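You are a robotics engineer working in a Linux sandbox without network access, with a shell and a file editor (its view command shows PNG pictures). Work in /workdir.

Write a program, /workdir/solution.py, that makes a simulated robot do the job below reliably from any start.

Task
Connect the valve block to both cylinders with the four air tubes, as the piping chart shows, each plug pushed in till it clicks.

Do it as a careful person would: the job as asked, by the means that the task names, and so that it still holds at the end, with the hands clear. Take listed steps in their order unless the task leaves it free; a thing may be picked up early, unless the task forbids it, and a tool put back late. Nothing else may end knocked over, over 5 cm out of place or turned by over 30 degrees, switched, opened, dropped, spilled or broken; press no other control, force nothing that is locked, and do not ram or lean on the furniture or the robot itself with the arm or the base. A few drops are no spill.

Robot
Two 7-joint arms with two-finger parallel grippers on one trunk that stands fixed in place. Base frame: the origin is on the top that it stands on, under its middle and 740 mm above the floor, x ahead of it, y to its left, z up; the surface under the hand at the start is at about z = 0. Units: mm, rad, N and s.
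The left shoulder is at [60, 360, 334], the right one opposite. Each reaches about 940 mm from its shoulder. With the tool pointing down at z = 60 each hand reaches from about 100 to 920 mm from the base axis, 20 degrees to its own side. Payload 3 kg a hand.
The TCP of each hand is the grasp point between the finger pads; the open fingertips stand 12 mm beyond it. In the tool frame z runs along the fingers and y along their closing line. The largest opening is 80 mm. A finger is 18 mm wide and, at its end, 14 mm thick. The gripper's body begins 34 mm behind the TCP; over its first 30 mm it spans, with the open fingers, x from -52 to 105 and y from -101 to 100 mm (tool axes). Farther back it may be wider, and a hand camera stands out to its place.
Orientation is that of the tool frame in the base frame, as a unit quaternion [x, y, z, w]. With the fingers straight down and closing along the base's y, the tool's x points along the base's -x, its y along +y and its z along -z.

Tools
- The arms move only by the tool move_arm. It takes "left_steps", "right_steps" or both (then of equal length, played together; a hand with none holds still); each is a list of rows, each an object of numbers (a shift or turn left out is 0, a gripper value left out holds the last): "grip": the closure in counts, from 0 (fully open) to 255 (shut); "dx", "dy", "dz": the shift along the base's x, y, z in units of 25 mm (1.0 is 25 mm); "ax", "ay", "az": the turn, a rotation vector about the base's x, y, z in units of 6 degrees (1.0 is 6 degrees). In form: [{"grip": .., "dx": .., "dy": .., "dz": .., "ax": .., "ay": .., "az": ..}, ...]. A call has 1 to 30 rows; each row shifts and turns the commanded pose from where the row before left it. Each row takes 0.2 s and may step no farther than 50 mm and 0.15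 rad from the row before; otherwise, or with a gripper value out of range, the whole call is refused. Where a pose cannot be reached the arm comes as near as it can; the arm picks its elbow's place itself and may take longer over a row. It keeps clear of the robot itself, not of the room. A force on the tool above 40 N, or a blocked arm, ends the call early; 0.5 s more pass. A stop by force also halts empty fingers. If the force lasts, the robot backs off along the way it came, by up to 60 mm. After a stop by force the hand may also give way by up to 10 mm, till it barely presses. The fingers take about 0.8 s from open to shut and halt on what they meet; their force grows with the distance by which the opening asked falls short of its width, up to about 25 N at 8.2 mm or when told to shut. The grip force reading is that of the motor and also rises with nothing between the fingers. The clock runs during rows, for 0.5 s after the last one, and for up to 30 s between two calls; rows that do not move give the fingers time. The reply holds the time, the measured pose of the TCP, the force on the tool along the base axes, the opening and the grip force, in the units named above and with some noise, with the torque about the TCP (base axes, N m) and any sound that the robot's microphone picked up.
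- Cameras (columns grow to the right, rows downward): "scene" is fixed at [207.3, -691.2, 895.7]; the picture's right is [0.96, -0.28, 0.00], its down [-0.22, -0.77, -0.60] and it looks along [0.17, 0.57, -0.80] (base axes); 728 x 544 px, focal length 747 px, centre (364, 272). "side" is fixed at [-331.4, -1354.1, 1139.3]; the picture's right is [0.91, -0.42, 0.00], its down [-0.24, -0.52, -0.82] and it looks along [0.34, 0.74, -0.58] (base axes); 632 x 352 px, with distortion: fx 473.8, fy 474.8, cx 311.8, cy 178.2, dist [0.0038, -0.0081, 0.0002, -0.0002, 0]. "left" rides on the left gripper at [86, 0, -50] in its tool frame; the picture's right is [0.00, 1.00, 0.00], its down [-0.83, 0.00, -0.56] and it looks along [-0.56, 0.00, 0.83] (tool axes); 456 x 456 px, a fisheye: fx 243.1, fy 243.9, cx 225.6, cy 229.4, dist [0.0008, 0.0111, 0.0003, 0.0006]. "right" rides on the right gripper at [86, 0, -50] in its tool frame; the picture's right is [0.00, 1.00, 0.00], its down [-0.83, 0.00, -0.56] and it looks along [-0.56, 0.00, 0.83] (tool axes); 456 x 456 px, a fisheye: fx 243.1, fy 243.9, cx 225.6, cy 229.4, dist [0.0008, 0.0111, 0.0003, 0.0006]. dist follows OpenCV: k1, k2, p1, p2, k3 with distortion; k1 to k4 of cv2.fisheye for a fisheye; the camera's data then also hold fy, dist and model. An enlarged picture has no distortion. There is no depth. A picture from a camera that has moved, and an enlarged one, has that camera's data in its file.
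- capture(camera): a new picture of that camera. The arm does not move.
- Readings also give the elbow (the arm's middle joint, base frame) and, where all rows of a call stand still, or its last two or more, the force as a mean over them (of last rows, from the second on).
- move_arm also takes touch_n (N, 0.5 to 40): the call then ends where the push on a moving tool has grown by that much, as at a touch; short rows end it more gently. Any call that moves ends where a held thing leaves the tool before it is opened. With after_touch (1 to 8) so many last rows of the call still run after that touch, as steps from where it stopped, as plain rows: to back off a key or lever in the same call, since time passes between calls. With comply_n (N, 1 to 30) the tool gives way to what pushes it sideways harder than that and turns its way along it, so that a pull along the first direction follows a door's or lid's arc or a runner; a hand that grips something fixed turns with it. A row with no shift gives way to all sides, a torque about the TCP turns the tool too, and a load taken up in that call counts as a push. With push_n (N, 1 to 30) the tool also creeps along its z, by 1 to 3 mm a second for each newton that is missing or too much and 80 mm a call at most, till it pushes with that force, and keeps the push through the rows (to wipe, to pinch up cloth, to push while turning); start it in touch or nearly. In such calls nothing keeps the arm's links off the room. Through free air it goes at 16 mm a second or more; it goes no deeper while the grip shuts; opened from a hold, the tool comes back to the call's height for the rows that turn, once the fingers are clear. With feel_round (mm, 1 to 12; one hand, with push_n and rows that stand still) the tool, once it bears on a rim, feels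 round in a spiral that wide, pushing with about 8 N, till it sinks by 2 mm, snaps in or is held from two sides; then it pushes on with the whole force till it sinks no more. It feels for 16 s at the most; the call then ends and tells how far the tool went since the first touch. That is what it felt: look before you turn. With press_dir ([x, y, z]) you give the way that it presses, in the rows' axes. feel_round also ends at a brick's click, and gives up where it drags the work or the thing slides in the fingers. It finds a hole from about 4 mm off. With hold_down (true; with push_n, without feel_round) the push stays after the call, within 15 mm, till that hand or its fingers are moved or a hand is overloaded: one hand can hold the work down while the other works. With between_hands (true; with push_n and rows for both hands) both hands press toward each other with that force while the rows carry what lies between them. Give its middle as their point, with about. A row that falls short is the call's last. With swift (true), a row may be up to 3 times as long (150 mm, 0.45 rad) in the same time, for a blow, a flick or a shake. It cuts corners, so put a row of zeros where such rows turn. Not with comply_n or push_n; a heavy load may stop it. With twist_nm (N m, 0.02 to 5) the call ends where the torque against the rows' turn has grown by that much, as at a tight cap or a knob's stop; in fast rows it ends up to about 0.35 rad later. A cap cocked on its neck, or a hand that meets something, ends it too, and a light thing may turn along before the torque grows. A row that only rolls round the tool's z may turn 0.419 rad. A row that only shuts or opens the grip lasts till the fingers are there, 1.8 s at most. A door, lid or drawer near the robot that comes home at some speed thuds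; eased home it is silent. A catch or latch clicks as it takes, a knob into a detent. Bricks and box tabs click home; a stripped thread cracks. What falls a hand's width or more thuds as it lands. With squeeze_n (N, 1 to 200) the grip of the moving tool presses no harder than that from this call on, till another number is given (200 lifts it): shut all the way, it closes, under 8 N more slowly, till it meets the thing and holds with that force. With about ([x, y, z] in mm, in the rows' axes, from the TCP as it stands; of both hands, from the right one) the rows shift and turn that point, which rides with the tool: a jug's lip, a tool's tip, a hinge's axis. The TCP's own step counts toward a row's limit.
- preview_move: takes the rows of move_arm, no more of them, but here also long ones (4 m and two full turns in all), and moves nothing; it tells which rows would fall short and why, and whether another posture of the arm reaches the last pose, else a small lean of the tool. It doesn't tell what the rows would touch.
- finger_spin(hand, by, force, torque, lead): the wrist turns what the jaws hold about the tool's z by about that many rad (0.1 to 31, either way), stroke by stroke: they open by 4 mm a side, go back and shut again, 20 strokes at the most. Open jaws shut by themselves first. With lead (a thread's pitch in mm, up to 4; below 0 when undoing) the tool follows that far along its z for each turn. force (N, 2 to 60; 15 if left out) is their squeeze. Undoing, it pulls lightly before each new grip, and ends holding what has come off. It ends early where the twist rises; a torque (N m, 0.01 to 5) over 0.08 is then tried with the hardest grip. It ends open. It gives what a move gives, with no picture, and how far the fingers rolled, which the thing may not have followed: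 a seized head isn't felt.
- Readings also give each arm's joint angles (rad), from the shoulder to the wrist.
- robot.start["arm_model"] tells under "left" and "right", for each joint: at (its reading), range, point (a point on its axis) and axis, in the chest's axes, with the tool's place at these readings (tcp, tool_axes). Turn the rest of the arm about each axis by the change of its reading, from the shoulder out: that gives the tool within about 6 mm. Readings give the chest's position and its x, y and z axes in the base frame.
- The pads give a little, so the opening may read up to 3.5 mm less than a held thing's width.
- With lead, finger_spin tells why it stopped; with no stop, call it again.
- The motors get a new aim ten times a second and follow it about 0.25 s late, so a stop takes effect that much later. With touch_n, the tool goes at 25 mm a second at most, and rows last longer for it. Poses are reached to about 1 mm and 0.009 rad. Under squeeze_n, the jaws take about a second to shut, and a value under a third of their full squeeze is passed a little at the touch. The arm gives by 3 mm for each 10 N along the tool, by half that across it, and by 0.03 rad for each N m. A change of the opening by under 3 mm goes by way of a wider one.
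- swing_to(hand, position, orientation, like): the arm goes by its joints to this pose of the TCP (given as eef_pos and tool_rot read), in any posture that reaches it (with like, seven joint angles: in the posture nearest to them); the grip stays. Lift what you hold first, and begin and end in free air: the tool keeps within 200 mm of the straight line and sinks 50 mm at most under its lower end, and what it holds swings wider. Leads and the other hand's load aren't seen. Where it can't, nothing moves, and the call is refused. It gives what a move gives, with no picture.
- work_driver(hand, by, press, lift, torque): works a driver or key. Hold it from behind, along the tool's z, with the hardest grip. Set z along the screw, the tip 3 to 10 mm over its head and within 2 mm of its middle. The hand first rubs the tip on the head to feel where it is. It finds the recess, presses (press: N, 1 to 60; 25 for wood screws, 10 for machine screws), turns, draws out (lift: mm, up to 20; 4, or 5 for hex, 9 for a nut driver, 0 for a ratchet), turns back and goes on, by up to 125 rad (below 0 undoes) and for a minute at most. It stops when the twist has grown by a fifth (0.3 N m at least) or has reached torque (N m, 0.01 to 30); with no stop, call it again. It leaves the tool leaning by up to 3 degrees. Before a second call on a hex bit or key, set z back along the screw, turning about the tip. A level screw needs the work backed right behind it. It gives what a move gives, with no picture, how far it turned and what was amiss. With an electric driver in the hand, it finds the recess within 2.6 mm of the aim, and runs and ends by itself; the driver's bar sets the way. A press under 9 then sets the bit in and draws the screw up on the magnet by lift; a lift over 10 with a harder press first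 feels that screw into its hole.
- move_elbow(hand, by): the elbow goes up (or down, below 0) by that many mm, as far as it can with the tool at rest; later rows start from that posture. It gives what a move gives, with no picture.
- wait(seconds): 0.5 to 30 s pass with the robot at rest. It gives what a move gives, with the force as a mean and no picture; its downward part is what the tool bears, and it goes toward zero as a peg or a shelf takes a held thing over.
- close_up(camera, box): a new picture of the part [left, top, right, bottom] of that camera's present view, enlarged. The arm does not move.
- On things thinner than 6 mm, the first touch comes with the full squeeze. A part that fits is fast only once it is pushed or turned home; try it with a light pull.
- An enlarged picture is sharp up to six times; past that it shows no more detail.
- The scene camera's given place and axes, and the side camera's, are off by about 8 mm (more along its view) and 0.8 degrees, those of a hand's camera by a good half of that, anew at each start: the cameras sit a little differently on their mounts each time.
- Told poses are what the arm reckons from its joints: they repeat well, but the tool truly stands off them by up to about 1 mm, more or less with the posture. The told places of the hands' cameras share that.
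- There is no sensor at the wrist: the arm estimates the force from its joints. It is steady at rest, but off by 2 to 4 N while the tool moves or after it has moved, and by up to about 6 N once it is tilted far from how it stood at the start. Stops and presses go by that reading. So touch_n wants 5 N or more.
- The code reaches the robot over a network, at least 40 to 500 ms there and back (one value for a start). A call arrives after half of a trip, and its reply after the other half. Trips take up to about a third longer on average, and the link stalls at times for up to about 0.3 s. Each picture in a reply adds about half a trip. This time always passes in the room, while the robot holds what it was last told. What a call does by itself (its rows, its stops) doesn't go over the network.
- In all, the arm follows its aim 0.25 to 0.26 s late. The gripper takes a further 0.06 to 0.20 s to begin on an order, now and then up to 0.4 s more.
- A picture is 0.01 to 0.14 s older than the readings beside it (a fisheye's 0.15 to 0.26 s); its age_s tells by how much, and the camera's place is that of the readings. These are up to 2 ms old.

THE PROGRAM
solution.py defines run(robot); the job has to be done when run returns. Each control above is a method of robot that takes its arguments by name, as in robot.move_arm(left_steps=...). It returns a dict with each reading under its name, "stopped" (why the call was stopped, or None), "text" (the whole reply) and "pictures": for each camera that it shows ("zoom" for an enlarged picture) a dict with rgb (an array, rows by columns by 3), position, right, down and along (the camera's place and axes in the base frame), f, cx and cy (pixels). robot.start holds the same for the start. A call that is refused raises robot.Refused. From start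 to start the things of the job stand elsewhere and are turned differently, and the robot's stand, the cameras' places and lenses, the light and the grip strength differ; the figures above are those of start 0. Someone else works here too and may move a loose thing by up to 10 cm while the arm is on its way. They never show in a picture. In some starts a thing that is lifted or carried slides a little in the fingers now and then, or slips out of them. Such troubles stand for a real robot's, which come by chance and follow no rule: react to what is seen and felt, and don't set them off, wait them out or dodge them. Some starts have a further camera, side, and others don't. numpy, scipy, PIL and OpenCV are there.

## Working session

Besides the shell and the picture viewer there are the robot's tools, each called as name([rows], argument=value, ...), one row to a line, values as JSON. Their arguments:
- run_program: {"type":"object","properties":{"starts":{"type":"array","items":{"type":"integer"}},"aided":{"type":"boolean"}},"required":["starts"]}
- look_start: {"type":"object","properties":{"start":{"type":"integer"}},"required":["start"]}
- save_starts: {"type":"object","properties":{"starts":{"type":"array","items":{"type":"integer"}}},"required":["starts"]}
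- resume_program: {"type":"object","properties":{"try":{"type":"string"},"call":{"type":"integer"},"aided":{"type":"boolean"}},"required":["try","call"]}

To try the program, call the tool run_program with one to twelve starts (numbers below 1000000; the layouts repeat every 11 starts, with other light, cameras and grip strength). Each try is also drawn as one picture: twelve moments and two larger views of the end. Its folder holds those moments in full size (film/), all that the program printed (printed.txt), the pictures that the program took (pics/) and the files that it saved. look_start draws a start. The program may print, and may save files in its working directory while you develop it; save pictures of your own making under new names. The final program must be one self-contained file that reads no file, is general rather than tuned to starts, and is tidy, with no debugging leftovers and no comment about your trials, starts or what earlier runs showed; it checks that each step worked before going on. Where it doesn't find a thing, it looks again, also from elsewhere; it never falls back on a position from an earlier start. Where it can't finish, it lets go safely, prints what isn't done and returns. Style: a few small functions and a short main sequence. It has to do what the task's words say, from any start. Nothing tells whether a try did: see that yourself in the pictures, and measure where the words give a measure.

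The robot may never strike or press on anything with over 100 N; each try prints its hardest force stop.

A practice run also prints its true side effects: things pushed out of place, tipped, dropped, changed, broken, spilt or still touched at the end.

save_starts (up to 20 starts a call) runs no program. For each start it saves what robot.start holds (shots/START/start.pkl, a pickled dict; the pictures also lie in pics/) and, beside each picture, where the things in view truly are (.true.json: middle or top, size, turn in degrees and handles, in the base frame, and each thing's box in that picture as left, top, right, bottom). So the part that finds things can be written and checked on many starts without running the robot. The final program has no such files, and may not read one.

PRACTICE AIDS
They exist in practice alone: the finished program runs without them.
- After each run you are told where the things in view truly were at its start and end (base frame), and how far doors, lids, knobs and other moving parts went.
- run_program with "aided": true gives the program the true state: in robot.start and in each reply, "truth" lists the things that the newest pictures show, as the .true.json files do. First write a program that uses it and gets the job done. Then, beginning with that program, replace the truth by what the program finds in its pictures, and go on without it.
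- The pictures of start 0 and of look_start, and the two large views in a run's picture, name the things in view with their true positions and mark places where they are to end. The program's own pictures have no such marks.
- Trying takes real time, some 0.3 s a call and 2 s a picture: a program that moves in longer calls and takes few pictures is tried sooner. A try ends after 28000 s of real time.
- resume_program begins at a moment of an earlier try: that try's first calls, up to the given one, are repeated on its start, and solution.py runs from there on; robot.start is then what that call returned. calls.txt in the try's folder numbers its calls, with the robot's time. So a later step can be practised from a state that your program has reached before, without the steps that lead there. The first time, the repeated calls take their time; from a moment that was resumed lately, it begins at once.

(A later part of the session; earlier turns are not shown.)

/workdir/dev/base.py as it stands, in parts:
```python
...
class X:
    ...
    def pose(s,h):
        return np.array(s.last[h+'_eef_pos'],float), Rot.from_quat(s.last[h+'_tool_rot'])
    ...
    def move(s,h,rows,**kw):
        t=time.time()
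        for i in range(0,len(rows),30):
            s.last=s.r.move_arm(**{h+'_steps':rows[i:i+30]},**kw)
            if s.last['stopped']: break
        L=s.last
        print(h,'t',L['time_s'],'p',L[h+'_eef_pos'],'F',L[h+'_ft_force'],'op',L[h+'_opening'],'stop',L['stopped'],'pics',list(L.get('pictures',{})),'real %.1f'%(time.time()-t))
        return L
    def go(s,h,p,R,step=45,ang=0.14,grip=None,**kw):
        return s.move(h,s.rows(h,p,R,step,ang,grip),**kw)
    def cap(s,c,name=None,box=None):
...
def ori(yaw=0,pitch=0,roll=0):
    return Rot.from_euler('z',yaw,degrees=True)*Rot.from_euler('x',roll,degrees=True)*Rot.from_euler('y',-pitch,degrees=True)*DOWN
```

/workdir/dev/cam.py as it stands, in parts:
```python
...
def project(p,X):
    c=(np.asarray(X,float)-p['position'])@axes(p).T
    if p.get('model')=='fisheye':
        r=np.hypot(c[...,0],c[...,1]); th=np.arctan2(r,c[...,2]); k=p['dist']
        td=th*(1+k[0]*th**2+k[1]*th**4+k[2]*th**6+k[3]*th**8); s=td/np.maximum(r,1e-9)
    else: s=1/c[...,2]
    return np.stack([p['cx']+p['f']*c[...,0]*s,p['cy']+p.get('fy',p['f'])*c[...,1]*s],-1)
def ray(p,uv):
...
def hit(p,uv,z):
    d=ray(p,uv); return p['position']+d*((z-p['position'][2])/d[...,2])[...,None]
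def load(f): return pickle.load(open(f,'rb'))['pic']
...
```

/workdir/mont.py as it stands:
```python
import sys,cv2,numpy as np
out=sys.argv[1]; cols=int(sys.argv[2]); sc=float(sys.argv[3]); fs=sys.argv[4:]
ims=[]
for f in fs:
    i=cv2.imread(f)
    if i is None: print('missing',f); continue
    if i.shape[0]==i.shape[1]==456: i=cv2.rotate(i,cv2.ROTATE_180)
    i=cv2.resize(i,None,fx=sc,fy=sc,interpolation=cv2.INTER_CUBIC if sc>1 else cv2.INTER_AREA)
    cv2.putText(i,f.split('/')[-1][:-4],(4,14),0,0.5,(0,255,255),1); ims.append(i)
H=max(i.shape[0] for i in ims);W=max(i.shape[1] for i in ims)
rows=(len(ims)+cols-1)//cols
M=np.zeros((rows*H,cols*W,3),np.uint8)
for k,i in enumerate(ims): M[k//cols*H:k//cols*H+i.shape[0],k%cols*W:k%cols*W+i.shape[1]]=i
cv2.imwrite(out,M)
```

View /workdir/v/a.png

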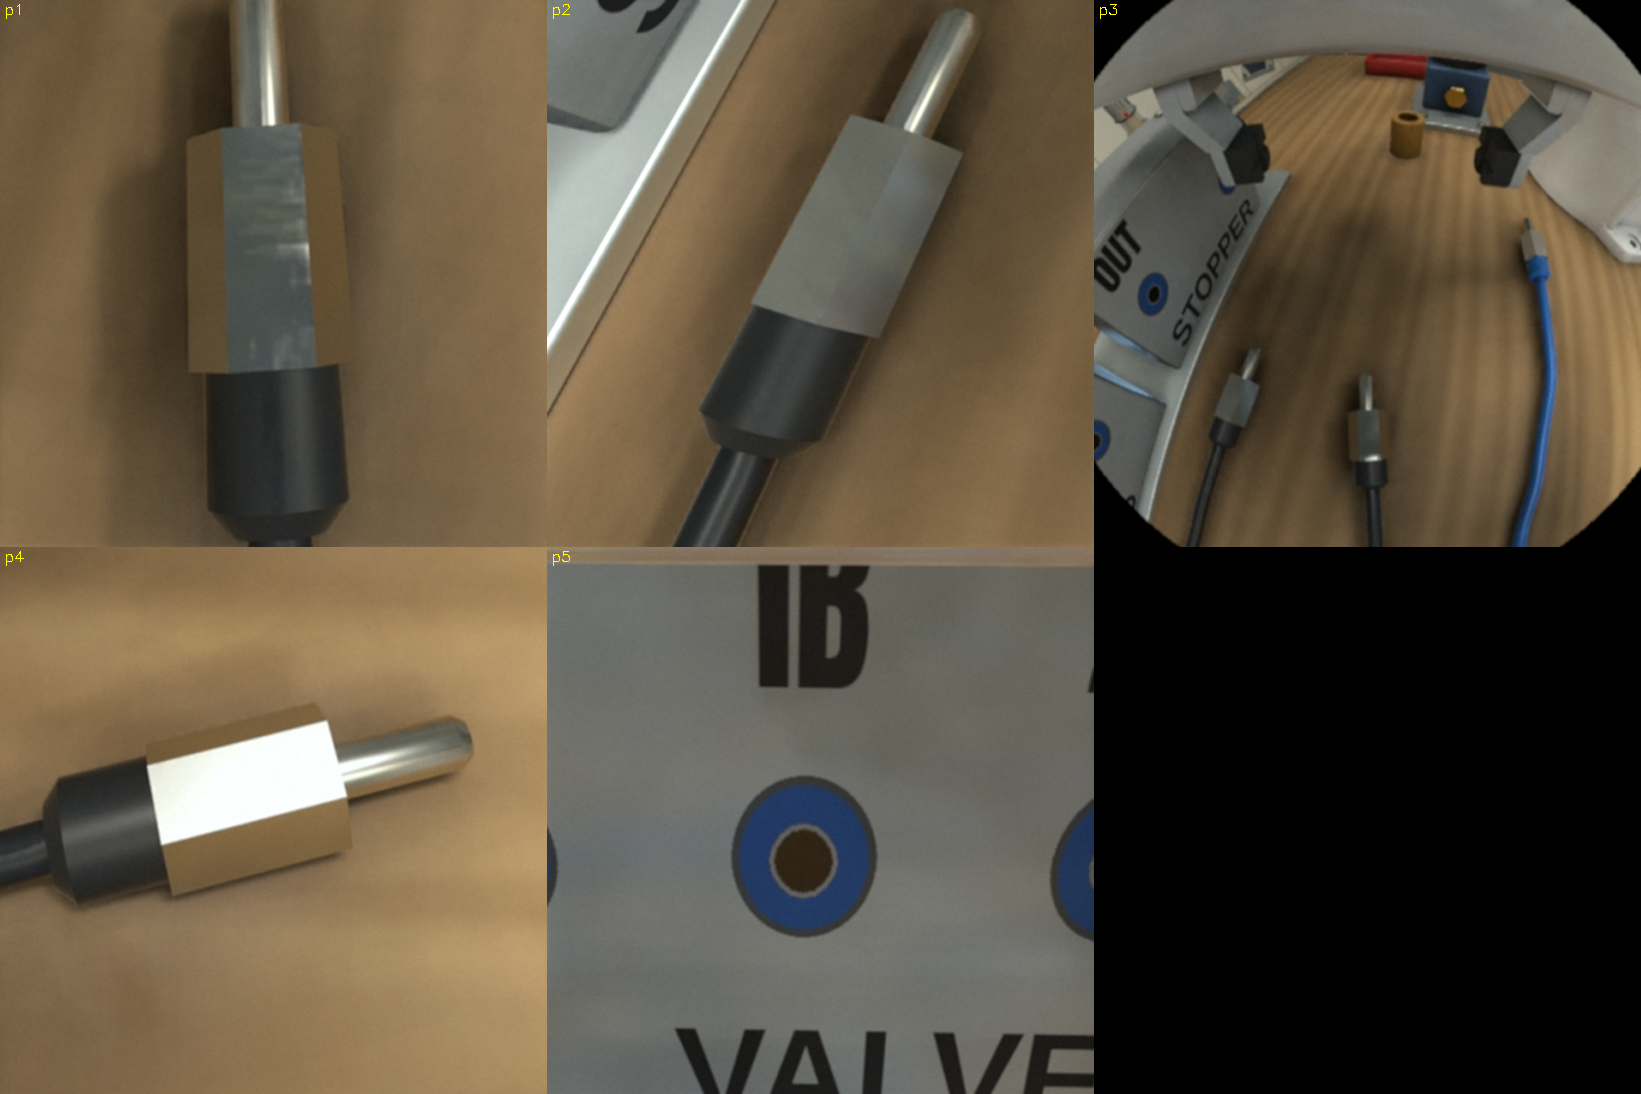

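```bash
cd /workdir; python3 -c "
import sys; sys.path.insert(0,'dev')
from cam import *
R='runs/004_start7/'
p=load(R+'p4.pkl'); s=1.2
def uv(x,y,ox,oy): return np.array([455-(x-ox)/s,455-(y-oy)/s])
pts={'tip':(473,742,7),'hexfront':(337,760,14),'hexrear':(155,805,14),'collar rear':(44,830,7),'cham':(67,842,13),'c_a':(60,778,7),'c_b':(80,905,7),'t_a':(20,826,6),'t_b':(30,878,6),'s_a':(400,729,7),'s_b':(410,784,7)}
Q={k:hit(p,uv(v[0],v[1],0,547),v[2]) for k,v in pts.items()}
for k,v in Q.items(): print(k,v,np.linalg.norm((v-Q['tip'])[:2]).round(1))
for a in 'cts': print(a,np.linalg.norm(Q[a+'_a']-Q[a+'_b']))
p=load(R+'p5.pkl')
for k,(x,y) in dict(l=(733,857),r=(877,857),lb=(738,857),rb=(871,857),lw=(769,860),rw=(838,860),lh=(775,860),rh=(833,860),t=(804,775),b=(804,938)).items():
    d=ray(p,uv(x,y,547,547)); print(k,p['position']+d*(325.5-p['position'][0])/d[0])
"
cat > dev/e3.py <<'EOF'
def zoom(x,h,P,half,name):
    p,R=x.pose(h)
    pic=dict(robot_start['pictures'][h]); pic['position']=p+R.apply([86,0,-50])
    pic['right']=R.apply([0,1,0]);pic['down']=R.apply([-0.83,0,-0.56]);pic['along']=R.apply([-0.56,0,0.83])
    u,v=project(pic,P)
    u=np.clip(u,half,455-half);v=np.clip(v,half,455-half)
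    return x.cap(h,name,[int(u-half),int(v-half),int(u+half),int(v+half)])
def plugs(x):
    for t in x.last['truth']:
        if 'black tube plug' in t['name']: print('   ',t['name'],t['centre'],t['yaw'],t['tilt'])
def run(robot):
    global robot_start
    robot_start=robot.start
    x=X(robot)
    x.go('right',[400,-520,400],ori())
    x.go('left',[300,50,300],ori())
    c=np.array([232,-141,7.]); yaw=-76.5; d=np.array([np.cos(np.radians(yaw)),np.sin(np.radians(yaw)),0])
    g=c-d*6; pit=15
    x.go('left',[g[0],g[1],80],ori(yaw,pit),grip=150)
    x.go('left',[g[0],g[1],25],ori(yaw,pit))
    zoom(x,'left',c,60,'g1')
    x.go('left',[g[0],g[1],5],ori(yaw,pit),step=3,touch_n=6)
    print(x.last['text'])
    p,_=x.pose('left')
    x.go('left',[g[0],g[1],p[2]+1.5],ori(yaw,pit))
    zoom(x,'left',c,60,'g2')
    x.move('left',[dict(grip=255)])
    print(x.last['left_grip_force'])
    zoom(x,'left',c,60,'g3'); plugs(x)
    x.go('left',[g[0],g[1],60],ori(yaw,pit),step=15)
    zoom(x,'left',x.pose('left')[0],60,'g4'); plugs(x)
    x.go('left',[270,-101,55],ori(0,pit),step=15)
    zoom(x,'left',x.pose('left')[0],60,'g5'); plugs(x)
    x.cap('left','g6'); x.cap('scene','g7')
    x.go('right',[330,-400,200],ori(90,0))
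    x.go('right',[280,-300,120],ori(90,15))
    x.cap('right','g8')
    zoom(x,'right',x.pose('left')[0],50,'g9')
EOF
cat dev/base.py dev/cam.py dev/e3.py > solution.py
```

```text
tip [ 238.35 -164.96    7.  ] 0.0
hexfront [ 234.88 -148.95   14.  ] 16.4
hexrear [ 230.46 -129.62   14.  ] 36.2
collar rear [ 229.32 -117.06    7.  ] 48.7
cham [ 227.09 -120.53   13.  ] 45.8
c_a [ 234.7  -118.33    7.  ] 46.8
c_b [ 221.95 -121.58    7.  ] 46.4
t_a [ 229.92 -114.22    6.  ] 51.4
t_b [ 224.71 -115.85    6.  ] 51.0
s_a [ 239.82 -156.75    7.  ] 8.3
s_b [ 233.87 -157.45    7.  ] 8.7
c 13.155584747696354
t 5.457692189344224
s 5.9869678861589835
l [325.5  -12.25  44.1 ]
r [325.5 -30.1  44.2]
lb [325.5  -12.87  44.11]
rb [325.5  -29.36  44.19]
lw [325.5  -16.71  43.79]
rw [325.5  -25.28  43.84]
lh [325.5  -17.46  43.8 ]
rh [325.5  -24.66  43.83]
t [325.5  -20.94  52.82]
b [325.5  -21.18  34.64]
```

run_program(starts=[7], aided=true)

```text
start 7: the program ran to its end; ended at 21 s after 20 calls; force stops 2, the hardest at 40 N; side effects: none; picture: runs/005_start7/film.png
truly, at the start (base frame, mm): blue air tube middle [83.0, 38.0, 4.0]; blue tube plug middle [133.0, 239.0, 7.0], turned -102.0 degrees; blue tube plug middle [24.0, -161.0, 7.0], turned -84.0 degrees; black air tube middle [207.0, 64.0, 4.0]; black tube plug middle [205.0, 271.0, 7.0], turned -108.0 degrees; black tube plug middle [232.0, -141.0, 7.0], turned -49.0 degrees; blue air tube middle [153.0, -47.0, 4.0]; blue tube plug middle [151.0, 160.0, 7.0], turned -78.0 degrees; blue tube plug middle [150.0, -254.0, 7.0], turned -71.0 degrees; black air tube middle [306.0, 65.0, 4.0]; black tube plug middle [318.0, 272.0, 7.0], turned -98.0 degrees; black tube plug middle [290.0,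 -141.0, 7.0], turned -90.0 degrees; piping chart middle [535.0, 15.0, 133.0], turned -88.0 degrees; leaflet middle [529.0, -445.0, 133.0], turned -90.0 degrees; fuse carton middle [500.0, 310.0, 23.0], turned -85.0 degrees; shim carton middle [595.0, 315.0, 23.0], turned -93.0 degrees
truly, at the end (base frame, mm): blue air tube middle [83.0, 38.0, 4.0]; blue tube plug middle [133.0, 239.0, 7.0], turned -102.0 degrees; blue tube plug middle [24.0, -161.0, 7.0], turned -84.0 degrees; black air tube middle [207.0, 64.0, 4.0]; black tube plug middle [205.0, 271.0, 7.0], turned -108.0 degrees; black tube plug middle [232.0, -141.0, 7.0], turned -49.0 degrees; blue air tube middle [153.0, -47.0, 4.0]; blue tube plug middle [151.0, 160.0, 7.0], turned -78.0 degrees; blue tube plug middle [150.0, -254.0, 7.0], turned -71.0 degrees; black air tube middle [306.0, 65.0, 4.0]; black tube plug middle [318.0, 272.0, 7.0], turned -98.0 degrees; black tube plug middle [290.0, -141.0, 7.0], turned -90.0 degrees; filter bowl middle [200.0, -450.0, 111.0], turned -90.0 degrees; baffle nut middle [200.0, -450.0, 106.0], turned -90.0 degrees; bowl guard middle [200.0, -450.0, 97.0], turned -90.0 degrees; clogged filter element middle [200.0, -450.0, 80.0], turned -90.0 degrees
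limit at 40 N (the readings are from after the stop); the commanded pose is now the measured one pics [] real 0.9
time_s: 9.4
left_eef_pos: [230.5, -135.7, 39.1]
left_tool_rot: [0.612, 0.78, -0.077, 0.106]
left_ft_force: [-0.5, 1.6, 0.4]
left_torque: [-0.26, 0.05, -0.06]
left_opening: 32.8
left_grip_force: 0.1
left_joint angles: [1.037, 0.508, 0.086, 2.388, -0.649, -0.01, 0.426]
left_elbow: [168.8, 162.0, 570.0]
right_eef_pos: [400.7, -520.6, 400.1]
right_tool_rot: [-0.001, 1.0, 0.0, 0.0]
right_ft_force: [0.5, 0.5, -0.3]
right_torque: [-0.04, -0.1, 0.04]
right_opening: 80.0
right_grip_force: 0.0
right_joint angles: [-0.188, -0.588, -0.211, 2.449, -0.122, 1.272, -0.33]
right_elbow: [-49.9, -356.9, 642.3]
left joints allow a turn about the tool's z of: [4.538, -3.142]
chest position: [0.3, -0.0, 334.1]
chest axes: [[1.0, 0.0, 0.0], [0.0, 1.0, 0.0], [0.0, 0.0, 1.0]]
stops so far: 2, the hardest at 40 N
stopped in row 3 (left hand): the force on the tool passed its limit at 40 N (the readings are from after the stop); the commanded pose is now the measured one
left t 10.2 p [230.5, -135.8, 40.8] F [1.1, 2.0, -0.1] op 32.8 stop None pics [] real 0.6
cap left g2 (456, 456, 3) real 1.1
left t 11.6 p [229.9, -135.2, 40.3] F [1.8, 1.6, -0.1] op 0.0 stop None pics [] real 1.0
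32.1
cap left g3 (456, 456, 3) real 1.2
    black tube plug [205.0, 271.0, 7.0] -108.0 90
    black tube plug [232.0, -141.0, 7.0] -49.0 90
    black tube plug [318.0, 272.0, 7.0] -98.0 90
    black tube plug [290.0, -141.0, 7.0] -90.0 90
left t 12.7 p [230.5, -134.6, 60.0] F [-0.1, 1.5, 0.5] op 0.0 stop None pics [] real 0.8
cap left g4 (456, 456, 3) real 1.8
    black tube plug [205.0, 271.0, 7.0] -108.0 90
    black tube plug [232.0, -141.0, 7.0] -49.0 90
    black tube plug [318.0, 272.0, 7.0] -98.0 90
    black tube plug [290.0, -141.0, 7.0] -90.0 90
left t 15.5 p [270.8, -101.0, 55.0] F [-0.8, -0.3, 1.6] op 0.0 stop None pics [] real 1.8
cap left g5 (456, 456, 3) real 1.3
    black tube plug [205.0, 271.0, 7.0] -108.0 90
    black tube plug [232.0, -141.0, 7.0] -49.0 90
    black tube plug [318.0, 272.0, 7.0] -98.0 90
    black tube plug [290.0, -141.0, 7.0] -90.0 90
cap left g6 (456, 456, 3) real 1.4
cap scene g7 (544, 728, 3) real 1.4
right t 19.9 p [328.8, -399.3, 199.8] F [-0.2, 0.3, 0.9] op 80.0 stop None pics [] real 2.7
right t 20.8 p [321.9, -385.3, 188.0] F [0.0, -0.5, 0.6] op 80.0 stop None pics [] real 0.8
cap right g8 (456, 456, 3) real 1.7
cap right g9 (456, 456, 3) real 1.3
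```

```bash
cd /workdir; cat runs/005_start7/printed.txt | cut -c1-200 | head -6; cd runs/005_start7; ls film; python3 ../../mont.py ../../v/a.png 2 1 film/03*.png film/04*.png g1.png g8.png
```

```text
right t 2.6 p [400.6, -520.6, 399.8] F [0.9, 0.4, 1.3] op 80.0 stop None pics [] real 2.1
left t 4.4 p [299.6, 50.3, 299.3] F [1.0, -0.3, 0.6] op 80.0 stop None pics [] real 1.5
left t 7.0 p [230.4, -135.5, 81.3] F [-0.4, 1.6, 0.4] op 32.8 stop None pics [] real 1.7
left t 8.1 p [230.6, -136.3, 40.7] F [0.0, 0.2, 0.4] op 32.8 stop stopped in row 2 (left hand): the force on the tool passed its limit at 40 N (the readings are from after the stop); the commanded pos
cap left g1 (456, 456, 3) real 1.4
left t 9.4 p [230.5, -135.7, 39.1] F [-0.5, 1.6, 0.4] op 32.8 stop stopped in row 3 (left hand): the force on the tool passed its limit at 40 N (the readings are from after the stop); the commanded po
00_0s.png
01_0s.png
02_7s.png
03_7s.png
04_13s.png
05_13s.png
06_16s.png
07_16s.png
08_21s.png
09_21s.png
10_21s.png
11_21s.png
```

View /workdir/v/a.png

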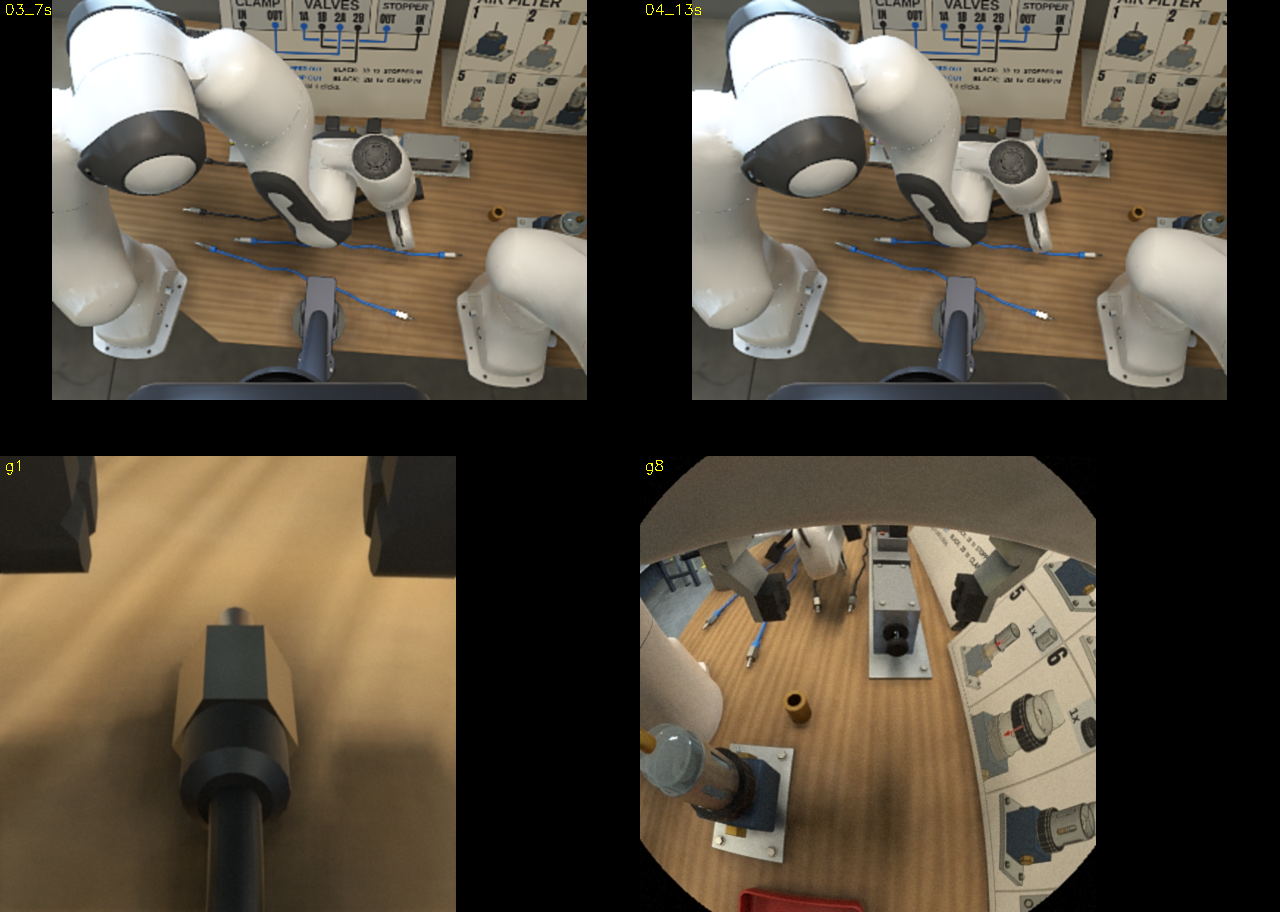

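```bash
cd /workdir; cat >> dev/base.py <<'EOF'
def zoom(x,h,P,half,name):
    p,R=x.pose(h)
    pic=dict(x.r.start['pictures'][h]) if h in x.r.start.get('pictures',{}) else dict(f=243.1,fy=243.9,cx=225.6,cy=229.4,dist=[0.0008,0.0111,0.0003,0.0006],model='fisheye')
    pic['position']=p+R.apply([86,0,-50])
    pic['right']=R.apply([0,1,0]);pic['down']=R.apply([-0.83,0,-0.56]);pic['along']=R.apply([-0.56,0,0.83])
    u,v=project(pic,P)
    u=np.clip(u,half,455-half);v=np.clip(v,half,455-half)
    return x.cap(h,name,[int(u-half),int(v-half),int(u+half),int(v+half)])
def plugs(x,col=''):
    for t in x.last['truth']:
        if col+' tube plug' in t['name']: print('   ',t['name'],t['centre'],t['yaw'],t['tilt'])
EOF
cat > dev/e4.py <<'EOF'
def run(robot):
    x=X(robot)
    x.go('left',[400,120,330],ori())
    x.go('right',[400,-300,400],ori())
    x.go('right',[380,-230,400],ori(90,0))
    x.go('right',[380,-130,400],ori(90,50))
    x.go('left',[380,100,300],ori(),grip=200)
    x.cap('right','h0'); zoom(x,'right',x.pose('left')[0]+[-20,0,60],110,'h1')
    x.go('left',[380,100,300],ori(90))
    zoom(x,'right',x.pose('left')[0]+[0,0,60],130,'h2')
    x.go('left',[380,100,300],ori(-90))
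    zoom(x,'right',x.pose('left')[0]+[0,0,60],130,'h3')
    x.go('left',[380,100,300],ori(-45))
    zoom(x,'right',x.pose('left')[0]+[0,0,60],130,'h4')
    x.go('left',[380,100,400],ori(0))
    zoom(x,'right',x.pose('left')[0]+[-20,0,60],110,'h5')
    x.go('left',[400,520,400],ori(),grip=0)
    x.go('right',[300,-50,300],ori(45))
    c=np.array([151,160,7.]); yaw=90; d=np.array([np.cos(np.radians(yaw)),np.sin(np.radians(yaw)),0])
    g=c-d*6; pit=15
    x.go('right',[g[0]+30,g[1]-30,150],ori(yaw,pit),grip=150)
    x.go('right',[g[0],g[1],35],ori(yaw,pit))
    zoom(x,'right',c,60,'g1')
    x.go('right',[g[0],g[1],5],ori(yaw,pit),step=3,touch_n=6)
    p,_=x.pose('right')
    x.go('right',[g[0],g[1],p[2]+1.5],ori(yaw,pit))
    zoom(x,'right',c,60,'g2')
    x.move('right',[dict(grip=255)])
    print(x.last['right_grip_force'])
    zoom(x,'right',c,60,'g3'); plugs(x,'blue')
    x.go('right',[g[0],g[1],60],ori(yaw,pit),step=15)
    zoom(x,'right',x.pose('right')[0],60,'g4'); plugs(x,'blue')
    x.go('right',[200,100,60],ori(30,pit),step=15)
    x.go('right',[270,82,55],ori(0,pit),step=15)
    zoom(x,'right',x.pose('right')[0],60,'g5'); plugs(x,'blue')
    x.cap('right','g6'); x.cap('scene','g7')
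    x.go('left',[330,400,200],ori(-90,0))
    x.go('left',[300,300,100],ori(-90,15))
    x.cap('left','g8')
    zoom(x,'left',x.pose('right')[0],50,'g9')
EOF
cat dev/base.py dev/cam.py dev/e4.py > solution.py
```

```text
(no output)
```

run_program(starts=[7], aided=true)

```text
start 7: the program ran to its end; ended at 47 s after 36 calls; force stops 0; side effects: air tube a is still touched; picture: runs/006_start7/film.png
truly, at the start (base frame, mm): blue air tube middle [83.0, 38.0, 4.0]; blue tube plug middle [133.0, 239.0, 7.0], turned -102.0 degrees; blue tube plug middle [24.0, -161.0, 7.0], turned -84.0 degrees; black air tube middle [207.0, 64.0, 4.0]; black tube plug middle [205.0, 271.0, 7.0], turned -108.0 degrees; black tube plug middle [232.0, -141.0, 7.0], turned -49.0 degrees; blue air tube middle [153.0, -47.0, 4.0]; blue tube plug middle [151.0, 160.0, 7.0], turned -78.0 degrees; blue tube plug middle [150.0, -254.0, 7.0], turned -71.0 degrees; black air tube middle [306.0, 65.0, 4.0]; black tube plug middle [318.0, 272.0, 7.0], turned -98.0 degrees; black tube plug middle [290.0, -141.0, 7.0], turned -90.0 degrees; piping chart middle [535.0, 15.0, 133.0], turned -88.0 degrees; leaflet middle [529.0, -445.0, 133.0], turned -90.0 degrees; fuse carton middle [500.0, 310.0, 23.0], turned -85.0 degrees; shim carton middle [595.0, 315.0, 23.0], turned -93.0 degrees
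truly, at the end (base frame, mm): blue air tube middle [83.0, 38.0, 4.0]; blue tube plug middle [133.0, 239.0, 7.0], turned -101.0 degrees; blue tube plug middle [24.0, -161.0, 7.0], turned -91.0 degrees; black air tube middle [207.0, 64.0, 4.0]; black tube plug middle [205.0, 271.0, 7.0], turned -108.0 degrees; black tube plug middle [232.0, -141.0, 7.0], turned -49.0 degrees; blue air tube middle [154.0, -44.0, 20.0]; blue tube plug middle [276.0, 82.0, 46.0], turned -76.0 degrees; blue tube plug middle [133.0, -240.0, 7.0], turned 8.0 degrees; black air tube middle [306.0, 65.0, 4.0]; black tube plug middle [318.0, 272.0, 7.0], turned -98.0 degrees; black tube plug middle [290.0, -141.0, 7.0], turned -90.0 degrees; tie carton middle [390.0, 450.0, 23.0], turned -88.0 degrees; clip carton middle [490.0, 440.0, 23.0], turned -97.0 degrees; fuse carton middle [500.0, 310.0, 23.0], turned -85.0 degrees; piping chart middle [535.0, 15.0, 133.0], turned -88.0 degrees
5, 299.1] F [0.9, 1.1, 1.5] op 17.4 stop None pics [] real 3.4
cap right h3 (456, 456, 3) real 1.6
left t 21.4 p [380.0, 100.6, 300.4] F [-0.8, 0.8, -0.1] op 17.4 stop None pics [] real 1.3
cap right h4 (456, 456, 3) real 1.2
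left t 23.3 p [379.5, 99.3, 400.4] F [-0.5, 1.2, 0.5] op 17.4 stop None pics [] real 1.5
cap right h5 (456, 456, 3) real 1.2
left t 26.2 p [399.7, 520.6, 399.5] F [-0.1, 0.5, 0.3] op 79.6 stop None pics [] real 1.7
right t 28.8 p [298.7, -51.1, 300.0] F [1.1, -0.9, 1.3] op 80.0 stop None pics [] real 2.0
right t 30.5 p [180.9, 123.4, 149.6] F [0.7, -2.1, 1.6] op 32.8 stop None pics [] real 1.1
right t 31.7 p [152.0, 154.8, 35.5] F [0.0, 0.7, 2.4] op 32.8 stop None pics [] real 0.8
cap right g1 (456, 456, 3) real 1.6
right t 34.5 p [151.1, 154.2, 14.2] F [0.5, -0.8, 2.3] op 32.8 stop stopped in row 10 (right hand): the force on the tool changed by as much as was asked; the commanded pose now lies on the row's line, as far along as the tool got pics [] real 2.6
right t 35.3 p [150.8, 154.2, 15.6] F [-0.2, -0.1, 0.7] op 32.8 stop None pics [] real 1.0
cap right g2 (456, 456, 3) real 1.3
right t 36.6 p [150.8, 154.1, 15.5] F [-0.5, -0.3, 0.6] op 14.5 stop None pics [] real 1.7
42.1
cap right g3 (456, 456, 3) real 1.3
    blue tube plug [133.0, 239.0, 7.0] -101.0 90
    blue tube plug [24.0, -161.0, 7.0] -91.0 90
    blue tube plug [151.0, 160.0, 7.0] -35.0 90
    blue tube plug [150.0, -254.0, 7.0] -80.0 90
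right t 38.0 p [151.1, 153.6, 60.3] F [0.6, 0.3, 0.0] op 14.5 stop None pics [] real 1.8
cap right g4 (456, 456, 3) real 1.7
    blue tube plug [133.0, 239.0, 7.0] -101.0 90
    blue tube plug [24.0, -161.0, 7.0] -91.0 90
    blue tube plug [151.0, 160.0, 52.0] 40.0 90
    blue tube plug [150.0, -251.0, 7.0] -169.0 90
right t 40.3 p [199.6, 100.6, 60.3] F [-0.8, 0.8, -0.5] op 14.5 stop None pics [] real 3.4
right t 41.9 p [269.9, 81.9, 54.8] F [-1.0, 0.4, -0.3] op 14.5 stop None pics [] real 2.9
cap right g5 (456, 456, 3) real 1.4
    blue tube plug [133.0, 239.0, 7.0] -101.0 90
    blue tube plug [24.0, -161.0, 7.0] -91.0 90
    blue tube plug [276.0, 82.0, 46.0] -86.0 90
    blue tube plug [133.0, -240.0, 7.0] 8.0 90
cap right g6 (456, 456, 3) real 1.4
cap scene g7 (544, 728, 3) real 1.2
left t 45.5 p [330.3, 400.5, 200.6] F [-0.6, 0.9, 0.8] op 79.6 stop None pics [] real 3.1
left t 46.4 p [325.0, 381.3, 181.7] F [-1.1, 0.9, 0.2] op 79.6 stop None pics [] real 1.2
cap left g8 (456, 456, 3) real 1.4
cap left g9 (456, 456, 3) real 1.3
```

```bash
cd /workdir; cd runs/006_start7; head -12 printed.txt | cut -c1-120; python3 ../../mont.py ../../v/a.png 3 1.2 h0.png h1.png h2.png h3.png h4.png h5.png;  python3 ../../mont.py ../../v/b.png 4 1 g1.png g2.png g3.png g4.png g5.png g6.png g8.png g9.png
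```

```text
left t 2.0 p [400.4, 119.1, 330.5] F [-0.2, 0.4, 1.3] op 80.0 stop None pics [] real 1.8
right t 3.5 p [400.0, -300.2, 399.7] F [0.8, -0.8, 0.5] op 80.0 stop None pics [] real 1.4
right t 6.5 p [379.5, -230.7, 399.8] F [0.2, -1.9, 0.6] op 80.0 stop None pics [] real 2.6
right t 8.5 p [381.0, -130.4, 400.3] F [-0.4, -2.1, 1.0] op 80.0 stop None pics [] real 2.6
left t 10.6 p [379.9, 100.3, 299.7] F [0.4, 1.9, 0.1] op 17.4 stop None pics [] real 1.5
cap right h0 (456, 456, 3) real 2.2
cap right h1 (456, 456, 3) real 1.6
left t 14.1 p [379.4, 100.7, 299.2] F [-0.3, 0.5, 0.7] op 17.4 stop None pics [] real 2.6
cap right h2 (456, 456, 3) real 1.7
left t 19.4 p [379.3, 100.5, 299.1] F [0.9, 1.1, 1.5] op 17.4 stop None pics [] real 3.4
cap right h3 (456, 456, 3) real 1.6
left t 21.4 p [380.0, 100.6, 300.4] F [-0.8, 0.8, -0.1] op 17.4 stop None pics [] real 1.3
```

View /workdir/v/a.png

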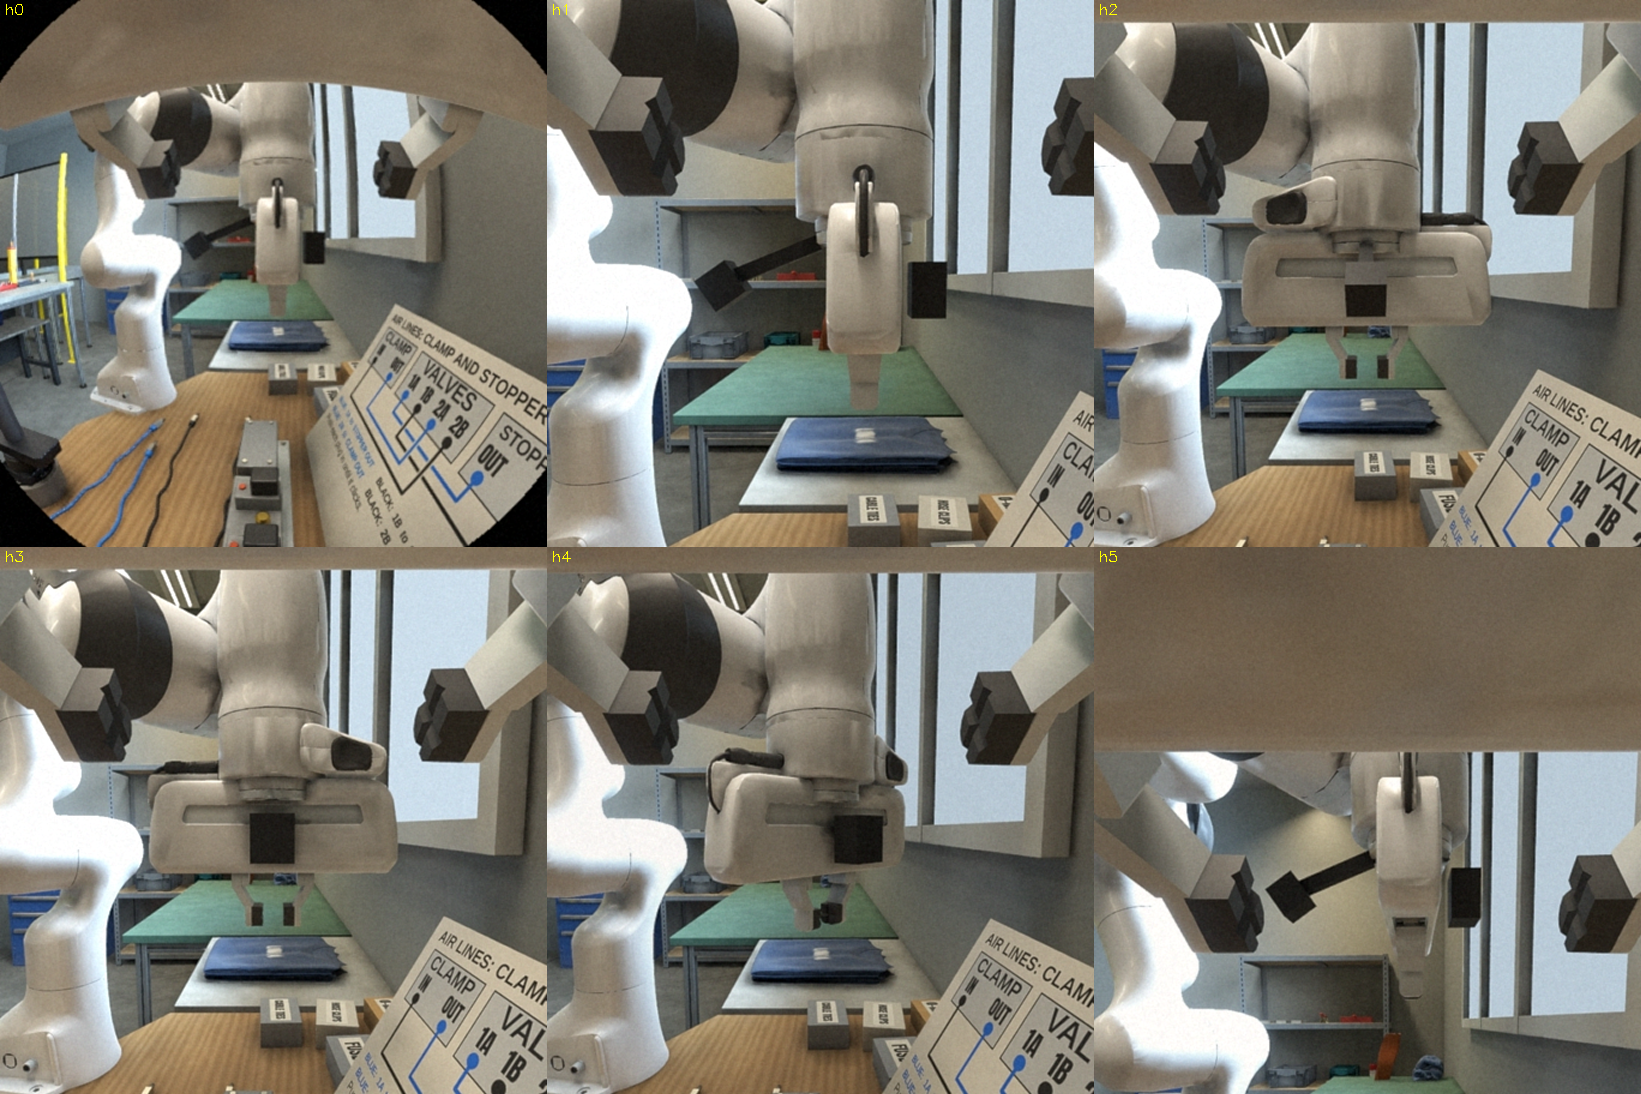

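View /workdir/v/b.png

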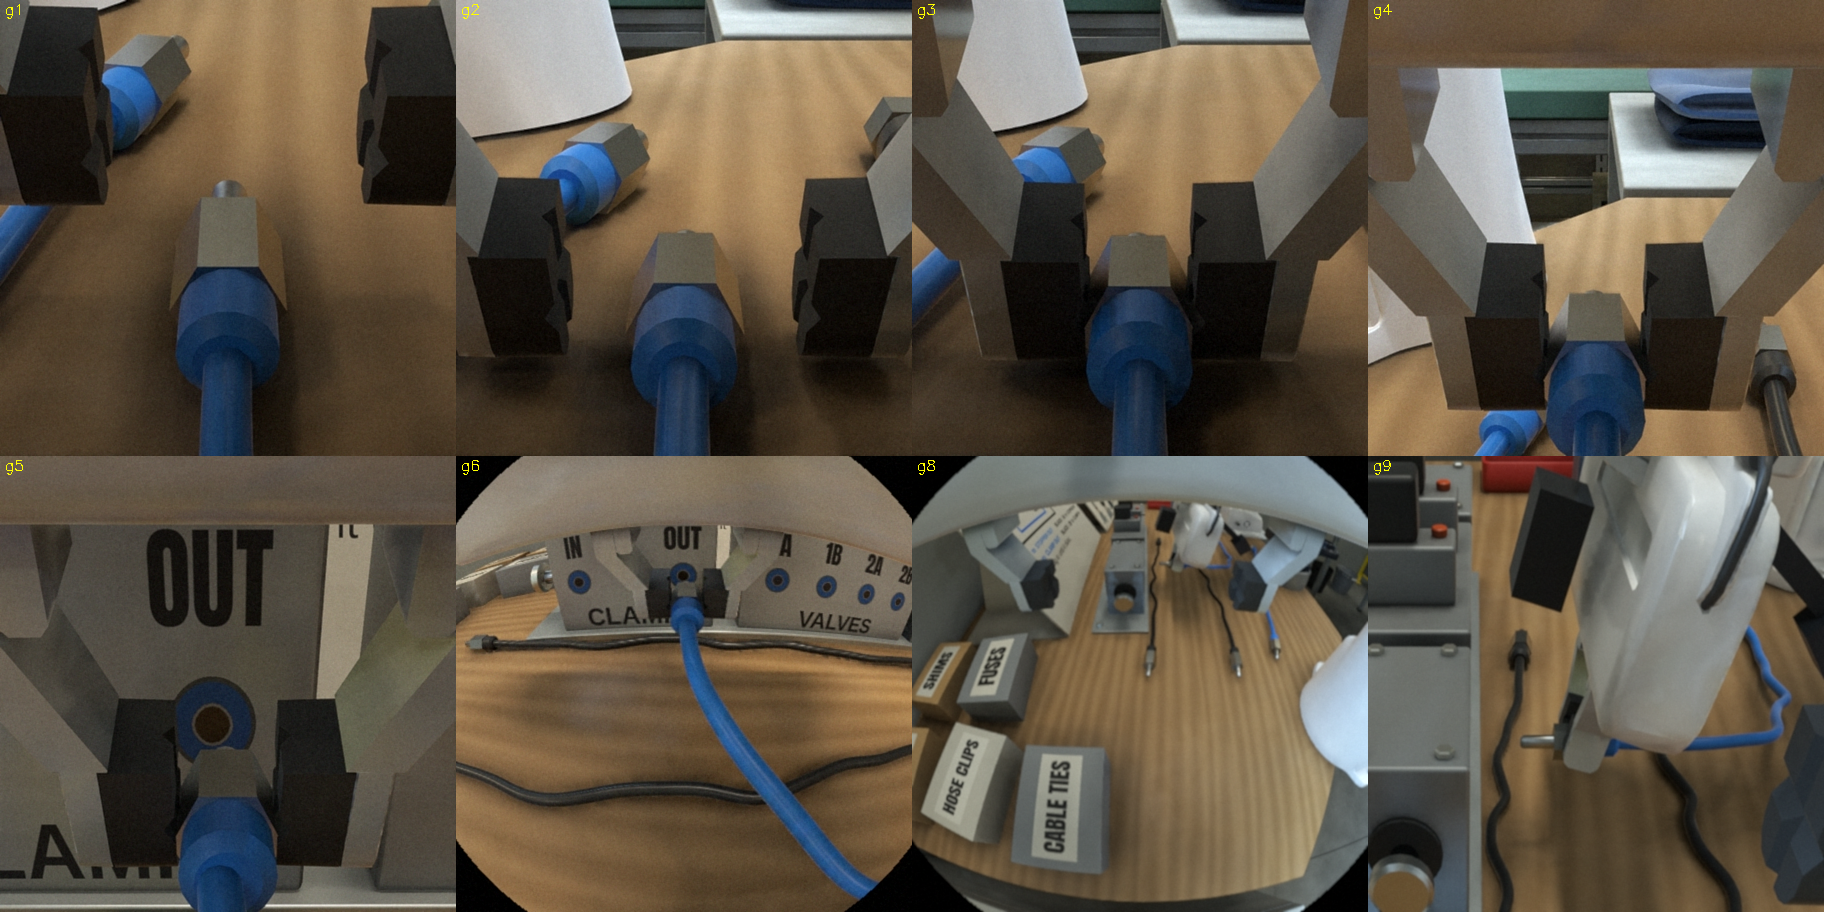

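```bash
cd /workdir; cat runs/006_start7/calls.txt | tail -10; python3 -c "
import sys; sys.path.insert(0,'dev')
from cam import *
from scipy.spatial.transform import Rotation as Rot
R='runs/006_start7/'
def tool(name,ox,oy,pts,axis):
    D=pickle.load(open(R+name+'.pkl','rb')); p=D['pic']; L=D['last']
    P=np.array(L['left_eef_pos']); Q=Rot.from_quat(L['left_tool_rot'])
    for k,(x,y,off) in pts.items():
        d=ray(p,np.array([455-(x-ox)/1.2,455-(y-oy)/1.2])); X=p['position']+d*(P[1]+off-p['position'][1])/d[1]
        print(name,k,Q.inv().apply(X-P))
tool('h1',547,0,dict(tipl=(852,407,-22),tipr=(878,407,-22),rootl=(846,354,-30),rootr=(884,354,-30),boxbl=(912,318,-16),boxbr=(947,318,-16),boxtr=(947,262,-16),cam_bot=(713,311,-12),cam_back=(692,280,-12),cam_top=(722,260,-12),cam_fr=(745,292,-12),bodyl=(827,345,-100),bodyr=(902,345,-100),flangel=(797,215,0),flanger=(932,215,0)),1)
tool('h5',1094,547,dict(tipl=(1398,998,-22),tipr=(1422,998,-22),boxbl=(1452,925,-16),boxbr=(1481,925,-16),boxtr=(1481,868,-16),cam_bot=(1295,920,-12),cam_back=(1266,890,-12),cam_top=(1290,872,-12),bl=(1390,955,0),br=(1432,955,0)),1)
tool('h3',0,547,dict(f1=(245,925,-9),f2=(262,925,-9),f3=(283,925,-9),f4=(299,925,-9),r1=(232,876,-12),r2=(312,876,-12),k1=(236,888,-12),b1=(151,868,-20),b2=(397,868,-20),box1=(250,863,-52),box2=(294,863,-52)),1)
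"
cat > dev/e5.py <<'EOF'
def run(robot):
    x=X(robot)
    yaw=-1.0
    x.go('right',[290,82,52.5],ori(yaw,15),step=15)
    zoom(x,'right',x.pose('right')[0],38,'i1'); plugs(x,'blue')
    for i in range(22):
        L=x.move('right',[dict(dx=1.5/25)]+[{}]*2)
        print(L['text'].split('\n')[-1])
        if L['right_ft_force'][0]<-25: break
    print(L['text'])
    zoom(x,'right',x.pose('right')[0],38,'i2'); plugs(x,'blue')
EOF
cat dev/base.py dev/cam.py dev/e5.py > solution.py
```

```text
27 38.0 s close_up
28 40.3 s move_arm
29 41.9 s move_arm
30 42.0 s close_up
31 42.2 s capture
32 42.3 s capture
33 45.5 s move_arm
34 46.4 s move_arm
35 46.5 s capture
36 46.6 s close_up
h1 tipl [  6.08 -22.03  10.07]
h1 tipr [ -9.95 -22.06  10.09]
h1 rootl [  9.32 -29.89 -24.16]
h1 rootr [-13.23 -29.93 -24.12]
h1 boxbl [-31.05 -15.88 -44.39]
h1 boxbr [-52.62 -15.93 -44.34]
h1 boxtr [-52.11 -15.79 -78.58]
h1 cam_bot [ 92.95 -11.62 -48.71]
h1 cam_back [105.38 -11.52 -68.02]
h1 cam_top [ 86.34 -11.51 -80.28]
h1 cam_fr [ 72.61 -11.61 -60.51]
h1 bodyl [ 15.51 -99.81 -38.97]
h1 bodyr [-18.39 -99.88 -38.91]
h1 flangel [  41.02    0.52 -108.95]
h1 flanger [ -44.8     0.34 -108.69]
h5 tipl [  7.95 -22.02  15.73]
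h5 tipr [ -9.33 -21.98  15.91]
h5 boxbl [-31.49 -15.94 -36.27]
h5 boxbr [-52.39 -15.9  -36.02]
h5 boxtr [-52.11 -15.9  -75.43]
h5 cam_bot [ 82.85 -12.17 -42.04]
h5 cam_back [103.11 -12.21 -63.42]
h5 cam_top [ 85.16 -12.17 -75.74]
h5 bl [ 14.39  -0.03 -18.11]
h5 br [-17.72   0.04 -17.75]
h3 f1 [ -9.1  -20.86   9.83]
h3 f2 [-9.03 -7.04  9.86]
h3 f3 [-8.93 10.03  9.89]
h3 f4 [-8.86 23.02  9.91]
h3 r1 [-12.22 -30.57 -30.66]
h3 r2 [-11.86  32.99 -30.51]
h3 k1 [-12.19 -27.51 -21.02]
h3 b1 [-20.58 -92.32 -38.  ]
h3 b2 [-19.5   97.75 -37.53]
h3 box1 [-52.14 -13.62 -44.45]
h3 box2 [-51.97  16.78 -44.38]
```

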